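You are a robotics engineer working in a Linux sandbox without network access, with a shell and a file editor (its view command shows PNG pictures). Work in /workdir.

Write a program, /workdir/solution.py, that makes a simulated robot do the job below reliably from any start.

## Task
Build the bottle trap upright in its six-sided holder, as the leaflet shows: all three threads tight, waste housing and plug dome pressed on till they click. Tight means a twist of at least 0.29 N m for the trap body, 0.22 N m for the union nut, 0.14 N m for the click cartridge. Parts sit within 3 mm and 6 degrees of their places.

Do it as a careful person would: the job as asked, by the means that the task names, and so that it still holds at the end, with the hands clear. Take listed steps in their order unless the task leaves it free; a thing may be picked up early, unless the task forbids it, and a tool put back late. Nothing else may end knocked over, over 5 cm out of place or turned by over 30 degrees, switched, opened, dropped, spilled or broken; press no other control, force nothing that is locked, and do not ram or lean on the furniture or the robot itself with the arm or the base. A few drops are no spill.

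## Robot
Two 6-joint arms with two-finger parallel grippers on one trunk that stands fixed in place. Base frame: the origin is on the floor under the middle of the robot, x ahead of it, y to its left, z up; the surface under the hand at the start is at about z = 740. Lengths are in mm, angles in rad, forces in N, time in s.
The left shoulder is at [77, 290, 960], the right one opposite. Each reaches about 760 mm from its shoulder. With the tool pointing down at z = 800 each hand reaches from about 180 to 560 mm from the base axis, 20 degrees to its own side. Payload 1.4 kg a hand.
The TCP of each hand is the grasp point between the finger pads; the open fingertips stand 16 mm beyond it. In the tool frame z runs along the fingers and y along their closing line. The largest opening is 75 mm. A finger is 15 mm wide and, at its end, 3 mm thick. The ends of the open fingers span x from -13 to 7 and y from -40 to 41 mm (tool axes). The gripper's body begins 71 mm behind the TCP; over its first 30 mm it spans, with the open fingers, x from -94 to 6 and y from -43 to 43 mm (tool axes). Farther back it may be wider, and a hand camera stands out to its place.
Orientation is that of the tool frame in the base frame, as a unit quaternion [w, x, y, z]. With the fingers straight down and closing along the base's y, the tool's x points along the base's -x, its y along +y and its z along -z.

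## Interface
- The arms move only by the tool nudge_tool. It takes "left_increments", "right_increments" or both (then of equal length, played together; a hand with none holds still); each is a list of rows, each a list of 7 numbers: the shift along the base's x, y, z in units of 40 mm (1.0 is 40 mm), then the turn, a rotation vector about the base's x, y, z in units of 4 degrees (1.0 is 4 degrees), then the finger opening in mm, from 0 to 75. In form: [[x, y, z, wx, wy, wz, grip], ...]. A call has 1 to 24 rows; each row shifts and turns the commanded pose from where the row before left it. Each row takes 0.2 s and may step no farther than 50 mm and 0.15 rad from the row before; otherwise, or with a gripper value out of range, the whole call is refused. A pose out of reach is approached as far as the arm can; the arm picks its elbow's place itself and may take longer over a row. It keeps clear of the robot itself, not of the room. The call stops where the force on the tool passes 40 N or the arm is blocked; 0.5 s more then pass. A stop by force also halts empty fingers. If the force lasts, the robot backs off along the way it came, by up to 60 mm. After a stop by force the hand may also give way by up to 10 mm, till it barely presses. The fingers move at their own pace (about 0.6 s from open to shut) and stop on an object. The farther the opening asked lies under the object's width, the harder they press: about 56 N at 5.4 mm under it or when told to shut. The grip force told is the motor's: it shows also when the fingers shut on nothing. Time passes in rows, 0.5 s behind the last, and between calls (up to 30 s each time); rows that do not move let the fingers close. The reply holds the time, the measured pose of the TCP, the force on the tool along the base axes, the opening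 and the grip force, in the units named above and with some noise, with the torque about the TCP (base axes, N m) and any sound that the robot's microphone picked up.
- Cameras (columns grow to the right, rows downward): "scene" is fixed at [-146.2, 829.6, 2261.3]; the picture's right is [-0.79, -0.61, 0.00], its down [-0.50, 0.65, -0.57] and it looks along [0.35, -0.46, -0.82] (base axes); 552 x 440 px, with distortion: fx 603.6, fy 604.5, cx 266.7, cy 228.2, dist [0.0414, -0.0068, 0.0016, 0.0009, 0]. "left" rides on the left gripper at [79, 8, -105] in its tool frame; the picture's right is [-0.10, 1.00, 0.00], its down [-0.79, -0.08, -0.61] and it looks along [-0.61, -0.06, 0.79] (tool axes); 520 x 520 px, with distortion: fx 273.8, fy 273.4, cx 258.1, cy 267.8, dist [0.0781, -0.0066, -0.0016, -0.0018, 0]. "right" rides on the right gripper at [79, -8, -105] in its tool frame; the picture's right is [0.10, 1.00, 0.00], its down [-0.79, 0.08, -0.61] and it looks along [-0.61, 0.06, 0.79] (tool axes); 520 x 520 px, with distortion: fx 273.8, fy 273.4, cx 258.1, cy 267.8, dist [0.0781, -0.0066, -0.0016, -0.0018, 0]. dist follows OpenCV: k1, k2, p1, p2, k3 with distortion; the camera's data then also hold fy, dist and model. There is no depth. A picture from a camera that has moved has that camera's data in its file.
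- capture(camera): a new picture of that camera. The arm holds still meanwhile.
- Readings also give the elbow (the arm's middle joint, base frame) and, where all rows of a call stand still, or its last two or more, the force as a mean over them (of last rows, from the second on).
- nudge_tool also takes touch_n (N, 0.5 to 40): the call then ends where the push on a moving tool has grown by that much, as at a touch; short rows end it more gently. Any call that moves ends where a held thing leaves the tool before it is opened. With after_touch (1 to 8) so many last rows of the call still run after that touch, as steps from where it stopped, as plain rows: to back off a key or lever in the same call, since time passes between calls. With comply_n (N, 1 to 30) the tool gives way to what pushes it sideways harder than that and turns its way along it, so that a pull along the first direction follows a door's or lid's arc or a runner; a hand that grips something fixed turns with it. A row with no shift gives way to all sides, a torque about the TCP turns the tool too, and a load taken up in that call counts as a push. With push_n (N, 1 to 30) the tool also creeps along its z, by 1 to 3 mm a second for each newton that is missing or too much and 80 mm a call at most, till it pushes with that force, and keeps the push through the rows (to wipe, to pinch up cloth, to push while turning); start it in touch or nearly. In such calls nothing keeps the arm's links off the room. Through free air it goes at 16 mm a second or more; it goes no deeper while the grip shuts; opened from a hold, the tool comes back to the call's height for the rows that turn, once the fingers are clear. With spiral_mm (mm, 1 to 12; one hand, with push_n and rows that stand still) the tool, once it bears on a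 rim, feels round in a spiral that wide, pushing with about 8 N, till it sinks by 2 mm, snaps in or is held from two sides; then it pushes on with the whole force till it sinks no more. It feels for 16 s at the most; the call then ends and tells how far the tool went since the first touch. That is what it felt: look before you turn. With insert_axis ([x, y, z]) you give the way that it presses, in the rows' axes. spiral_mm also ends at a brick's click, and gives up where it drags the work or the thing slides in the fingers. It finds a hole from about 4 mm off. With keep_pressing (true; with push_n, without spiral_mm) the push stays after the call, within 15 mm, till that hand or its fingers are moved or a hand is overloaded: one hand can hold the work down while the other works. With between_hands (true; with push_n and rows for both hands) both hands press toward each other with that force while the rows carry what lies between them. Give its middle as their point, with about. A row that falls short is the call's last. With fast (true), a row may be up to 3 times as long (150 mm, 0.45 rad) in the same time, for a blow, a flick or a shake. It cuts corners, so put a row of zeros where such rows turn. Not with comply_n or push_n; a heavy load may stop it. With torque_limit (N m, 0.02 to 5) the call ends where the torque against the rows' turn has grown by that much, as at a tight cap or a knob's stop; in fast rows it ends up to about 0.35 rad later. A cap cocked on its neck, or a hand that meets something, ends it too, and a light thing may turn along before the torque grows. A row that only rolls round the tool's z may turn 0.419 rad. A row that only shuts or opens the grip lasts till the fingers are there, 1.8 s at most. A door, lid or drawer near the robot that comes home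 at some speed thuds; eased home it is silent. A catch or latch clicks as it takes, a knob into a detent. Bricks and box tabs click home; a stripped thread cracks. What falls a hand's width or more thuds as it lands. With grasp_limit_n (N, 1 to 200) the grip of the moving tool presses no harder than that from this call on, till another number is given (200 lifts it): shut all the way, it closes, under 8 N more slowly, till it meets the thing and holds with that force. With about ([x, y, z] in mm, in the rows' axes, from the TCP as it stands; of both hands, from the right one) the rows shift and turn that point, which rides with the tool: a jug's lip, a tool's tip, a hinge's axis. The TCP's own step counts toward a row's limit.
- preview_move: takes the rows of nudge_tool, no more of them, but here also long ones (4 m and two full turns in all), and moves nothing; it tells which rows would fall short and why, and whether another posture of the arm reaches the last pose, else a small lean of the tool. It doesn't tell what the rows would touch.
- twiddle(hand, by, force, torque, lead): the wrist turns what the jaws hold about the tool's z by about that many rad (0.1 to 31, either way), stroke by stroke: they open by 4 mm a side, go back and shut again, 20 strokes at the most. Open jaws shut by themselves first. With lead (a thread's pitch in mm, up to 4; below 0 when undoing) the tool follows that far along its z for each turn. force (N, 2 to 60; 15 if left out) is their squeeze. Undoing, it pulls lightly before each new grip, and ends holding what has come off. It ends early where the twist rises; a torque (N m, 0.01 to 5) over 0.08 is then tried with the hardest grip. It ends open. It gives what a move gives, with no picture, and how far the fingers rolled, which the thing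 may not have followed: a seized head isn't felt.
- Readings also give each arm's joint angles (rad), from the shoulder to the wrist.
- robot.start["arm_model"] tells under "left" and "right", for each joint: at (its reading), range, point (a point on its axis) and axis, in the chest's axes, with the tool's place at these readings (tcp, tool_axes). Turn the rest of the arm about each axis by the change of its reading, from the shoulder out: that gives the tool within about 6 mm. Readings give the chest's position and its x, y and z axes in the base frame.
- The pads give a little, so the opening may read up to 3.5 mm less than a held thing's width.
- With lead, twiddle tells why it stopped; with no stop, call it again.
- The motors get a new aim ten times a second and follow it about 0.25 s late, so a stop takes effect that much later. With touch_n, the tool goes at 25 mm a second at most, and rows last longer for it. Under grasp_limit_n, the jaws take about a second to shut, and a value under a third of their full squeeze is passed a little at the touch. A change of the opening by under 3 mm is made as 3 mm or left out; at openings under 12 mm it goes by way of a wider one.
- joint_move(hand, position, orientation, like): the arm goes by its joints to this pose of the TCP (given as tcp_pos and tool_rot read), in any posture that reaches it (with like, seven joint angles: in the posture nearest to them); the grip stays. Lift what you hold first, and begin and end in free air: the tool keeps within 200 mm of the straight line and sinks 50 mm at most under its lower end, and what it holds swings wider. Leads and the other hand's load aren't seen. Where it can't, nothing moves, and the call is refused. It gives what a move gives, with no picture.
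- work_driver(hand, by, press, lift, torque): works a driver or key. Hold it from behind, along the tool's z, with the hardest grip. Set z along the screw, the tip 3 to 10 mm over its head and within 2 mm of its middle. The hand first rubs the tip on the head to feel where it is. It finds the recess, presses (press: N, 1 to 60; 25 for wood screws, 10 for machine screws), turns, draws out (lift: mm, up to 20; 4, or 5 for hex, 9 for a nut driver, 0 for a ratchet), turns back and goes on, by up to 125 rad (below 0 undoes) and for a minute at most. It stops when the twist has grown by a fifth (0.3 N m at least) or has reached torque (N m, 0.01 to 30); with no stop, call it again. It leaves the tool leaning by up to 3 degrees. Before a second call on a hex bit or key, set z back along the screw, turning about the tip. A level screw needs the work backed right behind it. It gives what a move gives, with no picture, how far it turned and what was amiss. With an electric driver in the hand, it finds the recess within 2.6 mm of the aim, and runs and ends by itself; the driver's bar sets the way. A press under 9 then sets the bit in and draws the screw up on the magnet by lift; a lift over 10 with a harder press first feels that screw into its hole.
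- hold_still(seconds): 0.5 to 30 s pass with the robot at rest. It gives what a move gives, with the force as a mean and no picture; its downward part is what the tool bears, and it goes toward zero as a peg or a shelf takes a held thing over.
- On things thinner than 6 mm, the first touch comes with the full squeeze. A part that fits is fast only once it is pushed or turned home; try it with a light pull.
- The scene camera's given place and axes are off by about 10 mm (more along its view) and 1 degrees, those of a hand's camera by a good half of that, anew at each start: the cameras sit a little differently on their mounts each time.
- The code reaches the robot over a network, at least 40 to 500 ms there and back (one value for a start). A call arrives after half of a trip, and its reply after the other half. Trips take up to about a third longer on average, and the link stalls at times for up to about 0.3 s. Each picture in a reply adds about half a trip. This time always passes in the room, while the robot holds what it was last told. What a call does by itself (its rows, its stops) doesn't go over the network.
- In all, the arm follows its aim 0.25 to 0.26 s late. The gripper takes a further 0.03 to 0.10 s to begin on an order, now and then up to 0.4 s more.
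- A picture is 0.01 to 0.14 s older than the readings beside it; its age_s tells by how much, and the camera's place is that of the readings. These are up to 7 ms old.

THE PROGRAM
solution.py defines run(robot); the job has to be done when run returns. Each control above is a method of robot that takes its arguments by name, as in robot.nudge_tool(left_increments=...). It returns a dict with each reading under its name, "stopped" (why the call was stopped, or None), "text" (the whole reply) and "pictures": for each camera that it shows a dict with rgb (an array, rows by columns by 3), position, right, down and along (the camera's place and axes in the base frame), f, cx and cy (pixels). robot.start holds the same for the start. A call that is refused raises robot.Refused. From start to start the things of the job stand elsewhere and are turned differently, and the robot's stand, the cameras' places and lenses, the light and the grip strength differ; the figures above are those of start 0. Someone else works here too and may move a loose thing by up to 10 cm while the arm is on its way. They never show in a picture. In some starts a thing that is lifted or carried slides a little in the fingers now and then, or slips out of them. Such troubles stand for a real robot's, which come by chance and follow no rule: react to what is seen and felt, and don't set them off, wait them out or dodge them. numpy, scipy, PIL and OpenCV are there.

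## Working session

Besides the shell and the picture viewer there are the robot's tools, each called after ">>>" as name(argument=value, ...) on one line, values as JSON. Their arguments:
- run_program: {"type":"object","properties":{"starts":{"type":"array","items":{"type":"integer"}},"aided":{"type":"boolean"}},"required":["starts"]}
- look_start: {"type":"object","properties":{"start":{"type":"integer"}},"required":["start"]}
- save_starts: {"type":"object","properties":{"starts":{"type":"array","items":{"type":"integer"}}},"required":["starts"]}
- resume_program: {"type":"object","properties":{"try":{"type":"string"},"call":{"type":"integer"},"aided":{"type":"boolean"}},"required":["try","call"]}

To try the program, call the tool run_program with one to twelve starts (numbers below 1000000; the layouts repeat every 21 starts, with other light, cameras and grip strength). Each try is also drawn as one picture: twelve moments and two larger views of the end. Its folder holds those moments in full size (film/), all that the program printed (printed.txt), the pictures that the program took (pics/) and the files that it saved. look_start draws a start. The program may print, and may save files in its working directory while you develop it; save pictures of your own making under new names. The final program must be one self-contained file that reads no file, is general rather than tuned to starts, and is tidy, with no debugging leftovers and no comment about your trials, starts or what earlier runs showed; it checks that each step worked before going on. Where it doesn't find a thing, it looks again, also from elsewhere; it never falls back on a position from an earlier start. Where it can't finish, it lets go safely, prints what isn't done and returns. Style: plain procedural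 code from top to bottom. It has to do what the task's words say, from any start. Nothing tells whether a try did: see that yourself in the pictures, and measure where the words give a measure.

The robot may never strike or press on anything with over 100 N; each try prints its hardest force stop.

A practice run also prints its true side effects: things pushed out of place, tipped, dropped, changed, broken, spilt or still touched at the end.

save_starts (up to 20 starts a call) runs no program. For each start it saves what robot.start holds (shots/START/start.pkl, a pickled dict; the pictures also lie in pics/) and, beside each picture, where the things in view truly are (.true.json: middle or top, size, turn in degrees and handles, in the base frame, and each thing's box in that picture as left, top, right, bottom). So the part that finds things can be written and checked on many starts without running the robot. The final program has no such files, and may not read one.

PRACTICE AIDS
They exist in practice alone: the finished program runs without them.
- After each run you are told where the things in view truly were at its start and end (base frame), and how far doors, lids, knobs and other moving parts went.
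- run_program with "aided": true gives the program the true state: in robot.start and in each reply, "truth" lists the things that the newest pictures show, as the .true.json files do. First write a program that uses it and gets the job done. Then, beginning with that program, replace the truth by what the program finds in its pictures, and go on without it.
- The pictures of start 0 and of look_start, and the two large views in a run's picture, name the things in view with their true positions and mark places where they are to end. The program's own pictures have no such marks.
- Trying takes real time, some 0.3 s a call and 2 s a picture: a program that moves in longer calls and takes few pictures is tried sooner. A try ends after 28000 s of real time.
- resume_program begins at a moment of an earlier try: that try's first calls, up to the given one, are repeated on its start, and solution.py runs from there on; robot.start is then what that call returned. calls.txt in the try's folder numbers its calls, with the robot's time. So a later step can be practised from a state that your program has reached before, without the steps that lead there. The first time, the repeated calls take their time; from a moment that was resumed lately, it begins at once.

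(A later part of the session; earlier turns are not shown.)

```bash
cd /workdir; ls; ls dev dev/src runs; wc -l dev/src/*
```

```text
dev
pics
runs
shots
solution.py
start0
dev:
a.png
a1.png
a3.png
a4.png
a8.png
b.png
ba1.pkl
ba1.py
build.sh
c1.pkl
c1.py
c2.py
c3.py
c3_1.pkl
c3_3.pkl
c3_4.pkl
c3_8.pkl
cam.py
core.py
dbg.py
dimba.py
dv.py
e1.py
e2.py
edge.py
em1.py
kin.py
leaf.py
lib.py
m0.png
m12.png
m18.png
m6.png
o1.txt
o2.txt
src
t1.py
t2.py
truth.txt

dev/src:
10_math.py
20_arm.py
30_move.py
40_see.py
50_fixed.py
60_cal.py

runs:
002_start1
004_start4
005_start4
006_start1
006_start3
006_start4
006_start8
   91 dev/src/10_math.py
  105 dev/src/20_arm.py
   55 dev/src/30_move.py
  129 dev/src/40_see.py
  129 dev/src/50_fixed.py
    8 dev/src/60_cal.py
  517 total
```

```bash
cd /workdir/dev; cat src/10_math.py src/20_arm.py src/30_move.py
```

```text
"""Builds the bottle trap in its holder, step by step as the leaflet shows.

Lengths are in mm, angles in rad. A pose is a pair (place, rotation matrix) in the base frame.
"""
from types import SimpleNamespace

import cv2
import numpy as np
from scipy.optimize import least_squares
from scipy.spatial.transform import Rotation

TABLE = 740.0
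SIDE = {"left": 1.0, "right": -1.0}
OTHER = {"left": "right", "right": "left"}
UP = np.array([0.0, 0.0, 1.0])
DOWN = np.diag([-1.0, 1.0, -1.0])
DEG = np.pi / 180

S = SimpleNamespace()  # what the program knows about the robot and the table


class Trouble(Exception):
    """A step did not work out."""


# ---------------------------------------------------------------- geometry

def rx(a):
    c, s = np.cos(a), np.sin(a)
    return np.array([[1, 0, 0], [0, c, -s], [0, s, c]])


def ry(a):
    c, s = np.cos(a), np.sin(a)
    return np.array([[c, 0, s], [0, 1, 0], [-s, 0, c]])


def rz(a):
    c, s = np.cos(a), np.sin(a)
    return np.array([[c, -s, 0], [s, c, 0], [0, 0, 1]])


def turn(vector):
    return cv2.Rodrigues(np.asarray(vector, float))[0]


def turn_vector(R):
    return Rotation.from_matrix(R).as_rotvec()


def norm(v):
    return np.linalg.norm(v, axis=-1)


def unit(v):
    return v / np.maximum(norm(v), 1e-9)[..., None]


def wrap(a, period=2 * np.pi):
    return (a + period / 2) % period - period / 2


def bearing(v):
    return np.arctan2(v[1], v[0])


def level(a):
    return np.array([np.cos(a), np.sin(a), 0.0])


def swing(a, b):
    """The shortest turn that takes direction a to direction b."""
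    axis = np.cross(a, b)
    return turn(unit(axis) * np.arctan2(norm(axis), a @ b))


def compose(a, b):
    return a[0] + a[1] @ b[0], a[1] @ b[1]


def invert(a):
    return -a[1].T @ a[0], a[1].T


def place(pose, points):
    return np.asarray(points, float) @ pose[1].T + pose[0]


def tool(heading, tilt):
    """Fingers closing level, leaning from straight down toward the heading."""
    return rz(heading) @ ry(-tilt) @ DOWN
# ---------------------------------------------------------------- the arms

JOINT_LOW = np.array([-2.58, -1.53, 0.36, -1.535, 0.035, -2.059])
JOINT_HIGH = np.array([2.58, 2.05, 3.05, 1.535, 3.106, 2.059])
UPPER_ARM, FOREARM, FOREARM_BEND = 264.0, 252.24, 0.2402
WRIST_TO_TCP = np.array([44.0, 0.0, 166.3])
# An arm's errors: six joint offsets, the give of five joints under weight, the camera's shift and turn.
ERROR_USUAL = np.zeros(17)
ERROR_SPREAD = np.r_[[2.5 * DEG] * 6, [0.3 * DEG] * 2, [1.0 * DEG] * 3, [4.0] * 3, [0.5 * DEG] * 3]


def shoulder(hand):
    return np.array([60.0, 300.0 * SIDE[hand], 960.0])


def links(hand, q):
    """The places of shoulder, elbow, forearm's end and wrist, and the tool's pose."""
    s = SIDE[hand]
    column = rz(-s * q[0])
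    upper = column @ ry(q[1])
    fore = upper @ ry(q[2] - np.pi / 2)
    wrist = fore @ ry(q[3] - np.pi / 2)
    R = wrist @ rx(s * (q[4] - np.pi / 2)) @ rz(s * q[5]) @ DOWN
    steps = [shoulder(hand) + 20 * column[:, 0], UPPER_ARM * upper[:, 2], fore @ [245, 0, 60], -74 * wrist[:, 2]]
    points = np.cumsum(steps, 0)
    return points, (points[3] + R @ WRIST_TO_TCP, R)


def forward(hand, q):
    return links(hand, q)[1]


def inverse(hand, pose, loose=False):
    """The joint angles for a tool pose; None beyond the arm's length, unless loose."""
    s = SIDE[hand]
    wrist = pose[0] - pose[1] @ WRIST_TO_TCP - shoulder(hand)
    column = bearing(wrist)
    M = rz(-column) @ pose[1] @ DOWN
    pitch = np.arctan2(M[0, 2], M[2, 2])
    x = np.hypot(wrist[0], wrist[1]) - 20 + 74 * np.sin(pitch)
    z = wrist[2] + 74 * np.cos(pitch)
    c = (x * x + z * z - UPPER_ARM ** 2 - FOREARM ** 2) / (2 * UPPER_ARM * FOREARM)
    if abs(c) > 1 and not loose:
        return None
    bend = np.arccos(np.clip(c, -1, 1))
    q1 = np.arctan2(x, z) - np.arctan2(FOREARM * np.sin(bend), UPPER_ARM + FOREARM * np.cos(bend))
    q2 = bend + FOREARM_BEND
    return np.array([-s * column, q1, q2, pitch - q1 - q2 + np.pi,
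                     np.pi / 2 - s * np.arcsin(np.clip(M[1, 2], -1, 1)), s * np.arctan2(M[1, 0], M[1, 1])])


def weight_torques(hand, q):
    """Roughly what the arm's own weight puts on its joints, in N m."""
    s = SIDE[hand]
    points, pose = links(hand, q)
    across = rz(-s * q[0])[:, 1]
    masses = [(1.47, (points[0] + points[1]) / 2), (0.98, (points[1] + points[2]) / 2),
              (0.47, (points[2] + points[3]) / 2), (0.40, points[3]), (0.75, place(pose, [-36, 0, -100]))]
    axes = [across, across, across, s * unit(np.cross(across, -pose[1][:, 2])), -s * pose[1][:, 2]]
    pivots = [points[0], points[1], points[2], points[3], points[3]]
    torques = [0.0]
    for k, (axis, pivot) in enumerate(zip(axes, pivots)):
        lever = sum(m * (at - pivot) for m, at in masses[k:])
        torques.append(0.00981 * (lever[0] * axis[1] - lever[1] * axis[0]))
    return np.array(torques)


def joint_errors(hand, q, errors):
    return errors[:6] + np.r_[0, errors[6:11]] * weight_torques(hand, q)


def true_pose(hand, read, errors=None):
    """Where the tool really is when the motors read this pose."""
    errors = S.errors[hand] if errors is None else errors
    q = inverse(hand, read, loose=True)
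    return forward(hand, q + joint_errors(hand, q, errors))


def motor_joints(hand, pose):
    """The motor angles that really put the tool at this pose, or None."""
    real = inverse(hand, pose)
    if real is None:
        return None
    q = real - S.errors[hand][:6]
    for _ in range(2):
        q = real - joint_errors(hand, q, S.errors[hand])
    return q


def slack(hand, pose):
    """How far the nearest joint is from its limit at this pose; negative out of reach."""
    q = inverse(hand, pose)
    if q is None:
        return -1.0
    stretch = q[2] - JOINT_LOW[2]
    q = q - S.errors[hand][:6]
    return min((q - JOINT_LOW).min(), (JOINT_HIGH - q).min(), stretch)


def mount(hand, errors=None):
    """The hand camera's pose in the tool frame, as built or with an arm's errors."""
    s = SIDE[hand]
    at = np.array([79.2, 7.75 * s, -104.8])
    R = turn([-0.4966, -0.5473, 1.6019] if s > 0 else [-0.5334, -0.4838, 1.4153])
    return (at, R) if errors is None else (at + errors[11:14], turn(errors[14:17]) @ R)
# ---------------------------------------------------------------- moving

def read_pose(reply, hand):
    w, x, y, z = reply[hand + "_tool_rot"]
    return np.array(reply[hand + "_tcp_pos"], float), Rotation.from_quat([x, y, z, w]).as_matrix()


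def note(reply):
    S.reply = reply
    for hand in SIDE:
        S.read[hand] = read_pose(reply, hand)
        S.gap[hand] = reply[hand + "_finger_gap"]
    return reply


def here(hand):
    return true_pose(hand, S.read[hand])


def aim(hand):
    return true_pose(hand, S.command[hand])


def send(hand, path, **options):
    """Plays a path of motor poses with the grip that is set; gives the last reply."""
    for first in range(0, len(path), 24):
        rows = []
        for pose in path[first:first + 24]:
            before = S.command[hand]
            rows.append([*((pose[0] - before[0]) / 40), *(turn_vector(pose[1] @ before[1].T) / (4 * DEG)), S.grip[hand]])
            S.command[hand] = pose
        reply = note(S.robot.nudge_tool(**{hand + "_increments": np.array(rows).tolist()}, **options))
        if reply["stopped"] or "out of reach" in reply["text"]:
            S.command[hand] = S.read[hand]
            break
    return reply


def joint_path(hand, start, goal, step=30.0):
    """Motor poses from one set of motor angles to another."""
    probe = [forward(hand, start + (goal - start) * u) for u in np.linspace(0, 1, 9)]
    length = 8 * max(max(norm(b[0] - a[0]) / step, norm(turn_vector(b[1] @ a[1].T)) / 0.12)
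                     for a, b in zip(probe, probe[1:]))
    rows = int(length) + 1
    return [forward(hand, start + (goal - start) * k / rows) for k in range(1, rows + 1)]


def go_by_joints(hand, pose):
    start = inverse(hand, S.command[hand], loose=True)
    return send(hand, joint_path(hand, start, motor_joints(hand, pose)))


def set_grip(hand, opening, **options):
    S.grip[hand] = float(np.clip(opening, 0, 75))
    return send(hand, [S.command[hand]], **options)
```

```bash
cd /workdir/dev; cat src/40_see.py src/50_fixed.py src/60_cal.py; cat dbg.py dv.py build.sh dimba.py
```

```text
# ---------------------------------------------------------------- pictures

def make_view(picture, hand=None):
    """A picture with its camera's true pose and the colour planes in which edges are sought."""
    u, _, vt = np.linalg.svd(np.array([picture["right"], picture["down"], picture["along"]], float).T)
    view = SimpleNamespace(lens=picture, rgb=picture["rgb"], hand=hand, pose=(np.array(picture["position"], float), u @ vt))
    red, green, blue = np.moveaxis(16 * np.sqrt(view.rgb.astype(np.float32) + 4), 2, 0)
    planes = np.dstack([(red + green + blue) / 3, 1.5 * (red - green), 0.4 * (red + green) - 0.8 * blue])
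    view.planes = cv2.GaussianBlur(planes, (0, 0), 0.6)
    view.hidden = np.zeros(view.rgb.shape[:2], np.uint8)
    if hand:
        view.read = compose(view.pose, invert(mount(hand)))
        view.gap = S.gap[hand]
        locate_view(view)
    return view


def locate_view(view):
    errors = S.errors[view.hand]
    view.tool = true_pose(view.hand, view.read)
    view.pose = compose(view.tool, mount(view.hand, errors))
    view.hidden = gripper_mask(view)


def gripper_mask(view):
    m = (view.rgb.max(2) < 62).astype(np.uint8)
    m[:215] = 0
    m = cv2.morphologyEx(m, cv2.MORPH_OPEN, np.ones((5, 5), np.uint8))
    return cv2.dilate(m, np.ones((11, 11), np.uint8))


def look(camera):
    picture = S.robot.capture(camera=camera)["pictures"][camera]
    return make_view(picture, camera if camera in SIDE else None)


def lens_pixels(lens, points):
    depth = np.maximum(points[..., 2], 1e-3)
    x, y = points[..., 0] / depth, points[..., 1] / depth
    k1, k2, p1, p2 = lens.get("dist", [0] * 4)[:4]
    r2 = np.minimum(x * x + y * y, 4)
    k = 1 + k1 * r2 + k2 * r2 * r2
    return np.stack([lens["f"] * (x * k + 2 * p1 * x * y + p2 * (r2 + 2 * x * x)) + lens["cx"],
                     lens.get("fy", lens["f"]) * (y * k + p1 * (r2 + 2 * y * y) + 2 * p2 * x * y) + lens["cy"]], -1)


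def pixels(view, points):
    return lens_pixels(view.lens, (np.asarray(points, float) - view.pose[0]) @ view.pose[1])


def rays(view, uv):
    lens = view.lens
    uv = np.asarray(uv, float)
    points = np.concatenate([(uv - [lens["cx"], lens["cy"]]) / lens["f"], np.ones(uv.shape[:-1] + (1,))], -1)
    for _ in range(12):
        points[..., :2] += 0.85 * (uv - lens_pixels(lens, points)) / lens["f"]
    return points @ view.pose[1].T


def sample(image, uv):
    """The image at a grid or list of pixel places; zero outside."""
    uv = np.clip(uv, -9, 9999).astype(np.float32)
    if uv.ndim == 2:
        return sample(image, uv[None])[0]
    return cv2.remap(image, uv[..., 0], uv[..., 1], cv2.INTER_LINEAR)


def in_sight(view, uv):
    height, width = view.hidden.shape
    inside = (uv.min(-1) > 4) & (uv[..., 0] < width - 5) & (uv[..., 1] < height - 5)
    return inside & (sample(view.hidden, uv) == 0)


def find_edges(view, uv, normals, reach, colour=None):
    """For each point, how far along its normal the best edge lies, and how clear that edge is."""
    steps = np.arange(-reach - 1.5, reach + 1.51, 0.5)
    lines = uv[:, None] + steps[None, :, None] * normals[:, None]
    along = (normals[:, ::-1] * [1, -1])[:, None]
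    profile = sum(sample(view.planes, lines + k * along) for k in (-1, 0, 1)) / 3
    change = profile[:, 2:] - profile[:, :-2]
    slope = norm(change) if colour is None else np.maximum(change @ colour, 0)
    steps = steps[1:-1]
    middle = slope[:, 1:-1]
    peak = (middle >= slope[:, :-2]) & (middle > slope[:, 2:]) & in_sight(view, lines[:, 2:-2])
    merit = peak * np.minimum(middle, 25) ** 0.7 * np.exp(-0.5 * (steps[1:-1] / (0.6 * reach)) ** 2)
    best = merit.argmax(1) + 1
    a, b, c = (slope[np.arange(len(uv)), best + k] for k in (-1, 0, 1))
    found = merit.max(1) > 0
    offset = steps[best] + 0.25 * (a - c) / np.minimum(a - 2 * b + c, -1e-6)
    return np.where(found, offset, 0), found * np.clip((b - 1.5) / 8, 0, 1)


def edge_terms(view, outline, pose, reach, colour=None):
    """An outline's misses in a picture, their weights, and how a shift and turn of the pose changes them."""
    points, tangents = outline(place(invert(pose), view.pose[0]))
    arms = points @ pose[1].T
    points = arms + pose[0]
    uv = pixels(view, points)
    seen = in_sight(view, uv) if len(uv) else np.zeros(0, bool)
    if not seen.any():
        return np.zeros(0), np.zeros(0), np.zeros((0, 6))
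    uv, points, arms = uv[seen], points[seen], arms[seen]
    along = unit(pixels(view, points + 0.05 * tangents[seen] @ pose[1].T) - uv)
    normals = along[:, ::-1] * [-1, 1]
    misses, weights = find_edges(view, uv, normals, reach, colour)
    shift = np.stack([((pixels(view, points + 0.05 * e) - uv) * normals).sum(1) / 0.05 for e in np.eye(3)], 1)
    return misses, weights, np.hstack([shift, np.cross(arms, shift)])


def fit_pose(views, outline, pose, spread, reaches=(6, 4, 3, 2, 1.5), colour=None, centre=None):
    """Moves a thing's pose till its outline lies on the pictures' edges.

    spread tells how far the pose may stray from centre (the first pose if left out): three shifts and
    three turns in the base axes, or their covariance. The fit's support is the share of the outline found.
    """
    centre = pose if centre is None else centre
    spread = np.asarray(spread, float)
    prior = np.diag(spread ** -2.0) if spread.ndim == 1 else np.linalg.inv(spread)
    for reach in reaches:
        misses, weights, J = (np.concatenate(t) for t in zip(*(edge_terms(v, outline, pose, reach, colour) for v in views)))
        strayed = np.r_[pose[0] - centre[0], turn_vector(pose[1] @ centre[1].T)]
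        step = np.zeros(6)
        for scale in (reach, reach / 2, reach / 3, reach / 4):
            trust = weights / (1 + ((misses - J @ step) / scale) ** 2) ** 2 / max(reach / 2.5, 0.7) ** 2
            information = J.T @ (J * trust[:, None])
            step = np.linalg.solve(information + prior, J.T @ (trust * misses) - prior @ strayed)
        pose = pose[0] + step[:3], turn(step[3:]) @ pose[1]
    hits = np.sqrt(weights) * np.exp(-0.5 * ((misses - J @ step) / 0.6) ** 2)
    return SimpleNamespace(pose=pose, information=information, count=len(hits), support=hits.sum() / max(len(hits), 1))
# ---------------------------------------------------------------- the holder and the rack

def rectangle(x0, x1, y0, y1):
    return np.array([[x0, y0], [x1, y0], [x1, y1], [x0, y1]], float)


def hexagon(flats):
    return np.array([level(k * np.pi / 3)[:2] for k in range(6)]) * flats / np.sqrt(3)


def across_flats(points):
    return 2 * np.abs(points[..., :2] @ np.array([level(np.pi / 6 + k * np.pi / 3)[:2] for k in range(3)]).T).max(-1)


def prism_edges(corners, low, high, eye, spacing=6.0, rim_only=False):
    """Points and directions along the level edges of a prism that show from the eye; clockwise corners make a hole."""
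    points, tangents = [], []
    for a, b in zip(corners, np.roll(corners, -1, 0)):
        way = np.r_[unit(b - a), 0]
        facing = np.cross(way, UP) @ unit(eye - np.r_[(a + b) / 2, high])
        if rim_only:
            heights = [low if facing > 0 else high]
        else:
            heights = [high] if facing < 0 else [low, high] if facing > 0.25 else []
        for z in heights:
            for u in np.linspace(0.08, 0.92, max(int(norm(b - a) / spacing), 2)):
                points.append([*(a + u * (b - a)), z])
                tangents.append(way)
    return np.reshape(points, (-1, 3)), np.reshape(tangents, (-1, 3))


def circle_edges(centre, radius, count):
    ways = np.array([level(a) for a in np.arange(count) * 2 * np.pi / count])
    return centre + radius * ways, np.cross(UP, ways)


def unhidden(curves, eye, solid, length):
    """Joins curves and keeps the points from which the way to the eye misses the solid."""
    points, tangents = (np.concatenate(c) for c in zip(*curves))
    ways = points[:, None] + np.arange(1.2, length, 1.2)[None, :, None] * unit(eye - points)[:, None]
    free = ~solid(ways).any(1)
    return points[free], tangents[free]


def holder_solid(points):
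    flats = across_flats(points)
    return (flats > 46.3) & (flats < 72) & (points[..., 2] > 6) & (points[..., 2] < 18)


def holder_rim(eye):
    return unhidden([prism_edges(rectangle(-50, 50, -70, 70), 0.9, 6.2, eye, rim_only=True)], eye, holder_solid, 50)


def holder_outline(eye):
    curves = [prism_edges(rectangle(-49.9, 49.9, -70, 70), 0.9, 6.2, eye, 9), prism_edges(hexagon(72.2), 6.2, 19, eye),
              prism_edges(hexagon(45.8)[::-1], 6.2, 19, eye)]
    curves += [circle_edges([*c, 6.6], 3.3, 8) for c in rectangle(-38, 38, -58, 58)]
    return unhidden(curves, eye, holder_solid, 50)


def bush_solid(points):
    return (norm(points[..., :2] - BUSH[:2]) < 13) & (points[..., 2] < BUSH[2] - 0.5)


def rack_rim(eye):
    return unhidden([prism_edges(rectangle(-40, 40, -120, 120), 0.9, 6.2, eye, rim_only=True)], eye, bush_solid, 60)


def rack_outline(eye):
    curves = [prism_edges(rectangle(-39.8, 39.8, -120.1, 120.1), 0.9, 6.2, eye, 9)]
    curves += [prism_edges(rectangle(x - 3, x + 3, -75.2, 110.3), 14, 14, eye, 9, True) for x in (-9, 9)]
    curves += [circle_edges([30.8 * s, 110 * s, 6.6], 3.3, 8) for s in (1, -1)]
    curves += [circle_edges(BUSH, 13, 14), circle_edges(BUSH, 4.2, 8)]
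    return unhidden(curves, eye, bush_solid, 60)


def wood_and_table(view):
    """For each pixel, +1 where it looks like wood and -1 where it looks like the table."""
    light, redness, yellowness = np.moveaxis(cv2.GaussianBlur(view.planes, (0, 0), 0.8), 2, 0)
    wood = (redness > 0.13 * light) & (yellowness > 0.13 * light)
    table = redness < -0.05 * light
    return (wood.astype(np.float32) - table) * (view.hidden == 0)


def find_plates(views, plates, near, within, yaws):
    """The best place on the table for a set of wooden plates (middle, half size), and how well it matches."""
    cell = 5.0
    span = cell * (max((norm(np.array(middle)) + norm(np.array(half))) // cell for middle, half in plates) + 6)
    grid = np.arange(-within - span, within + span + 1, cell)
    points = np.stack(np.broadcast_arrays(near[0] + grid[:, None], near[1] + grid[None], TABLE + 6), -1)
    plan = np.clip(sum(sample(wood_and_table(v), pixels(v, points)) for v in views), -1, 1)
    offsets = np.stack(np.meshgrid(*[np.arange(-span, span + 1, cell)] * 2, indexing="ij"), -1)
    best = -1.0, None
    for yaw in yaws:
        beyond = np.min([(np.abs(offsets @ rz(yaw)[:2, :2] - middle) - half).max(-1) for middle, half in plates], 0)
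        inside, around = beyond < -3, (beyond > 4) & (beyond < 22)
        pattern = (inside / inside.sum() - around / around.sum()).astype(np.float32) / 2
        _, match, _, (j, i) = cv2.minMaxLoc(cv2.matchTemplate(plan, pattern, cv2.TM_CCORR))
        if match > best[0]:
            best = match, (np.array([near[0] - within + cell * i, near[1] - within + cell * j, TABLE]), rz(yaw))
    return best


def find_workplace(views):
    """Finds holder and rack roughly; tells how well they match."""
    plates = [([0, 0], PLATES["holder"][0]), (RACK_FROM_HOLDER[:2], PLATES["rack"][0])]
    match, pose = find_plates(views, plates, [450, 0], 550, np.arange(-120, 121, 3) * DEG)
    S.fixed = {"holder": pose, "rack": (place(pose, RACK_FROM_HOLDER), pose[1])}
    return match


def sight_plate(view, name, within):
    """The holder's or rack's pose as this picture shows it, or None."""
    half, rim, outline = PLATES[name]
    pose = S.fixed[name]
    if within > 10:
        yaws = bearing(pose[1][:, 0]) + np.arange(-9, 10, 3) * DEG
        match, pose = find_plates([view], [([0, 0], half)], pose[0], within, yaws)
        if match < 0.4:
            return None
    spread = [25] * 3 + [4 * DEG] * 3
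    fit = fit_pose([view], rim, pose, spread, (14, 10, 7, 5, 3, 2)[0 if within > 10 else 2:], np.array([0, -0.8, -0.6]))
    fit = fit_pose([view], outline, fit.pose, spread, (3, 2, 1.5, 1.5), centre=pose)
    return fit if fit.support > 0.5 and fit.count > 60 else None


PLATES = {"holder": ([50, 70], holder_rim, holder_outline), "rack": ([40, 120], rack_rim, rack_outline)}
RACK_FROM_HOLDER = np.array([-55.0, -250.0, 0.0])
BUSH = np.array([0.0, -102.2, 27.1])
# ---------------------------------------------------------------- learning the arms' errors

def begin(robot):
    S.robot, S.read, S.gap, S.fixed, S.sightings = robot, {}, {}, {}, []
    note(robot.start)
    S.command = dict(S.read)
    S.grip = {hand: 75.0 for hand in SIDE}
    S.errors = {hand: ERROR_USUAL.copy() for hand in SIDE}
import pickle
np.set_printoptions(precision=2,suppress=True,linewidth=170)
def montage(ims,n,f):
    H=max(i.shape[0] for i in ims);W=max(i.shape[1] for i in ims)
    M=np.zeros((H*((len(ims)+n-1)//n),W*n,3),np.uint8)
    for j,im in enumerate(ims): M[(j//n)*H:(j//n)*H+im.shape[0],(j%n)*W:(j%n)*W+im.shape[1]]=im
    cv2.imwrite(f,M[...,::-1])
def draw(view,Ps,box=None,z=3,size=None,pad=12,gamma=1,cols=((255,0,255),(0,255,255),(255,255,0))):
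    if not isinstance(Ps,list): Ps=[Ps]
    im=view.rgb; uvs=[pixels(view,P) for P in Ps]; uv=np.concatenate(uvs)
    if gamma!=1: im=(255*(im/255.)**gamma).astype(np.uint8)
    if box is None: box=np.clip(np.r_[uv.min(0)-pad,uv.max(0)+pad].astype(int),0,max(im.shape))
    box=np.array(box)
    if box[2]-box[0]<4 or box[3]-box[1]<4: box=np.array([0,0,520,520])
    if size: z=size/max(box[2]-box[0],box[3]-box[1])
    out=cv2.resize(im[box[1]:box[3],box[0]:box[2]],None,fx=z,fy=z,interpolation=cv2.INTER_CUBIC)
    for k,uv in enumerate(uvs):
        for u in np.clip(uv,-999,999): cv2.circle(out,tuple(int(v) for v in ((u-box[:2]+0.5)*z-0.5)*16),13,cols[k%len(cols)],-1,cv2.LINE_AA,4)
    return out
def outl(view,outline,pose): return place(pose,outline(place(invert(pose),view.pose[0]))[0])
class FakeRobot:
    def __init__(s,st): s.start=st
def load_start(i): return pickle.load(open(f'/workdir/shots/{i}/start.pkl','rb'))
def truth_of(i):
    import json; T={}
    for j in (i%21,i%21+21):
        for c in ('scene','left','right'):
            try:
                for t in json.load(open(f'/workdir/shots/{j}/pics/000_{c}.true.json'))['things']: T[t['name']]=t
            except FileNotFoundError: pass
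    return T
for _f in ('core','dbg'): exec(compile(open(f'/workdir/dev/{_f}.py').read(),f'/workdir/dev/{_f}.py','exec'))
#!/bin/bash
cd /workdir/dev
python3 - "$@" <<'PY'
import glob,sys
core='\n\n\n'.join(open(f).read().strip('\n') for f in sorted(glob.glob('src/*.py')))+'\n'
open('core.py','w').write(core)
open('../solution.py','w').write(core+''.join('\n\n'+open(f).read() for f in sys.argv[1:]))
PY
python3 -c "import ast;ast.parse(open('/workdir/solution.py').read())"
from scipy.spatial import cKDTree
import scipy.sparse as sp_, scipy.sparse.linalg as spl
def dim_ba(items,dims,make,dsd,poses,psd,views,vsd,reaches,colour=None,verbose=True):
    """items: (view index, pose key, outline name). make(dims)->dict of outlines. poses dict key->pose, psd key->spread; vsd spread of the view poses (or None)"""
    keys=list(poses); nd=len(dims); names=list(dims); d=np.array([dims[k] for k in names],float); d0=d.copy()
    dsd=np.array([dsd.get(k,3.) for k in names]); p0=dict(poses); v0=[v.pose for v in views]
    N=nd+6*len(keys)+6*len(views)
    for reach in reaches:
        O=make(dict(zip(names,d))); Os=[make(dict(zip(names,d+0.05*e))) for e in np.eye(nd)]
        rows=[];M=[];W=[];own=[]
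        for n,(vi,key,on) in enumerate(items):
            v=views[vi]; pose=poses[key]; eye=place(invert(pose),v.pose[0]); P,T=O[on](eye)
            if len(P)==0: continue
            X=place(pose,P); uv=pixels(v,X); ok=in_sight(v,uv)
            if ok.sum()<5: continue
            P,T,X,uv=P[ok],T[ok],X[ok],uv[ok]
            nr=unit(pixels(v,X+0.05*T@pose[1].T)-uv)[:,::-1]*[-1,1]
            m,w=find_edges(v,uv,nr,reach,colour)
            sh=np.stack([((pixels(v,X+0.05*e)-uv)*nr).sum(1)/0.05 for e in np.eye(3)],1)
            J=np.zeros((len(P),N),np.float32)
            for k in range(nd):
                P2=Os[k][on](eye)[0]; dist,j=cKDTree(P2).query(P); J[:,k]=np.where(dist<0.3,(((P2[j]-P)@pose[1].T)*sh).sum(1)/0.05,0)
            a=nd+6*keys.index(key); J[:,a:a+6]=np.hstack([sh,np.cross(X-pose[0],sh)])
            a=nd+6*len(keys)+6*vi; J[:,a:a+6]=-np.hstack([sh,np.cross(X-v.pose[0],sh)])
            rows.append(sp_.csr_matrix(J));M.append(m);W.append(w);own+= [n]*len(m)
        J=sp_.vstack(rows).astype(float);M=np.concatenate(M);W=np.concatenate(W)
        dv=lambda a,b:np.r_[a[0]-b[0],turn_vector(a[1]@b[1].T)]
        stray=np.concatenate([d-d0]+[dv(poses[k],p0[k]) for k in keys]+[dv(v.pose,p) for v,p in zip(views,v0)])
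        pr=np.concatenate([dsd]+[psd[k] for k in keys]+[vsd]*len(views))**-2.
        st=np.zeros(N)
        for sc in (reach,reach/2,reach/3,reach/4):
            t=W/(1+((M-J@st)/sc)**2)**2
            st=np.linalg.solve((J.T@sp_.diags(t)@J).toarray()+np.diag(pr),J.T@(t*M)-pr*stray)
        d=d+st[:nd]
        for i,k in enumerate(keys): s=st[nd+6*i:][:6]; poses[k]=(poses[k][0]+s[:3],turn(s[3:])@poses[k][1])
        for i,v in enumerate(views): s=st[nd+6*len(keys)+6*i:][:6]; v.pose=(v.pose[0]+s[:3],turn(s[3:])@v.pose[1])
        res=np.abs(M-J@st)[W>0.3]
    dims=dict(zip(names,d.round(2).tolist()))
    if verbose: print('res %.3f'%np.median(res),dims)
    return dims
```

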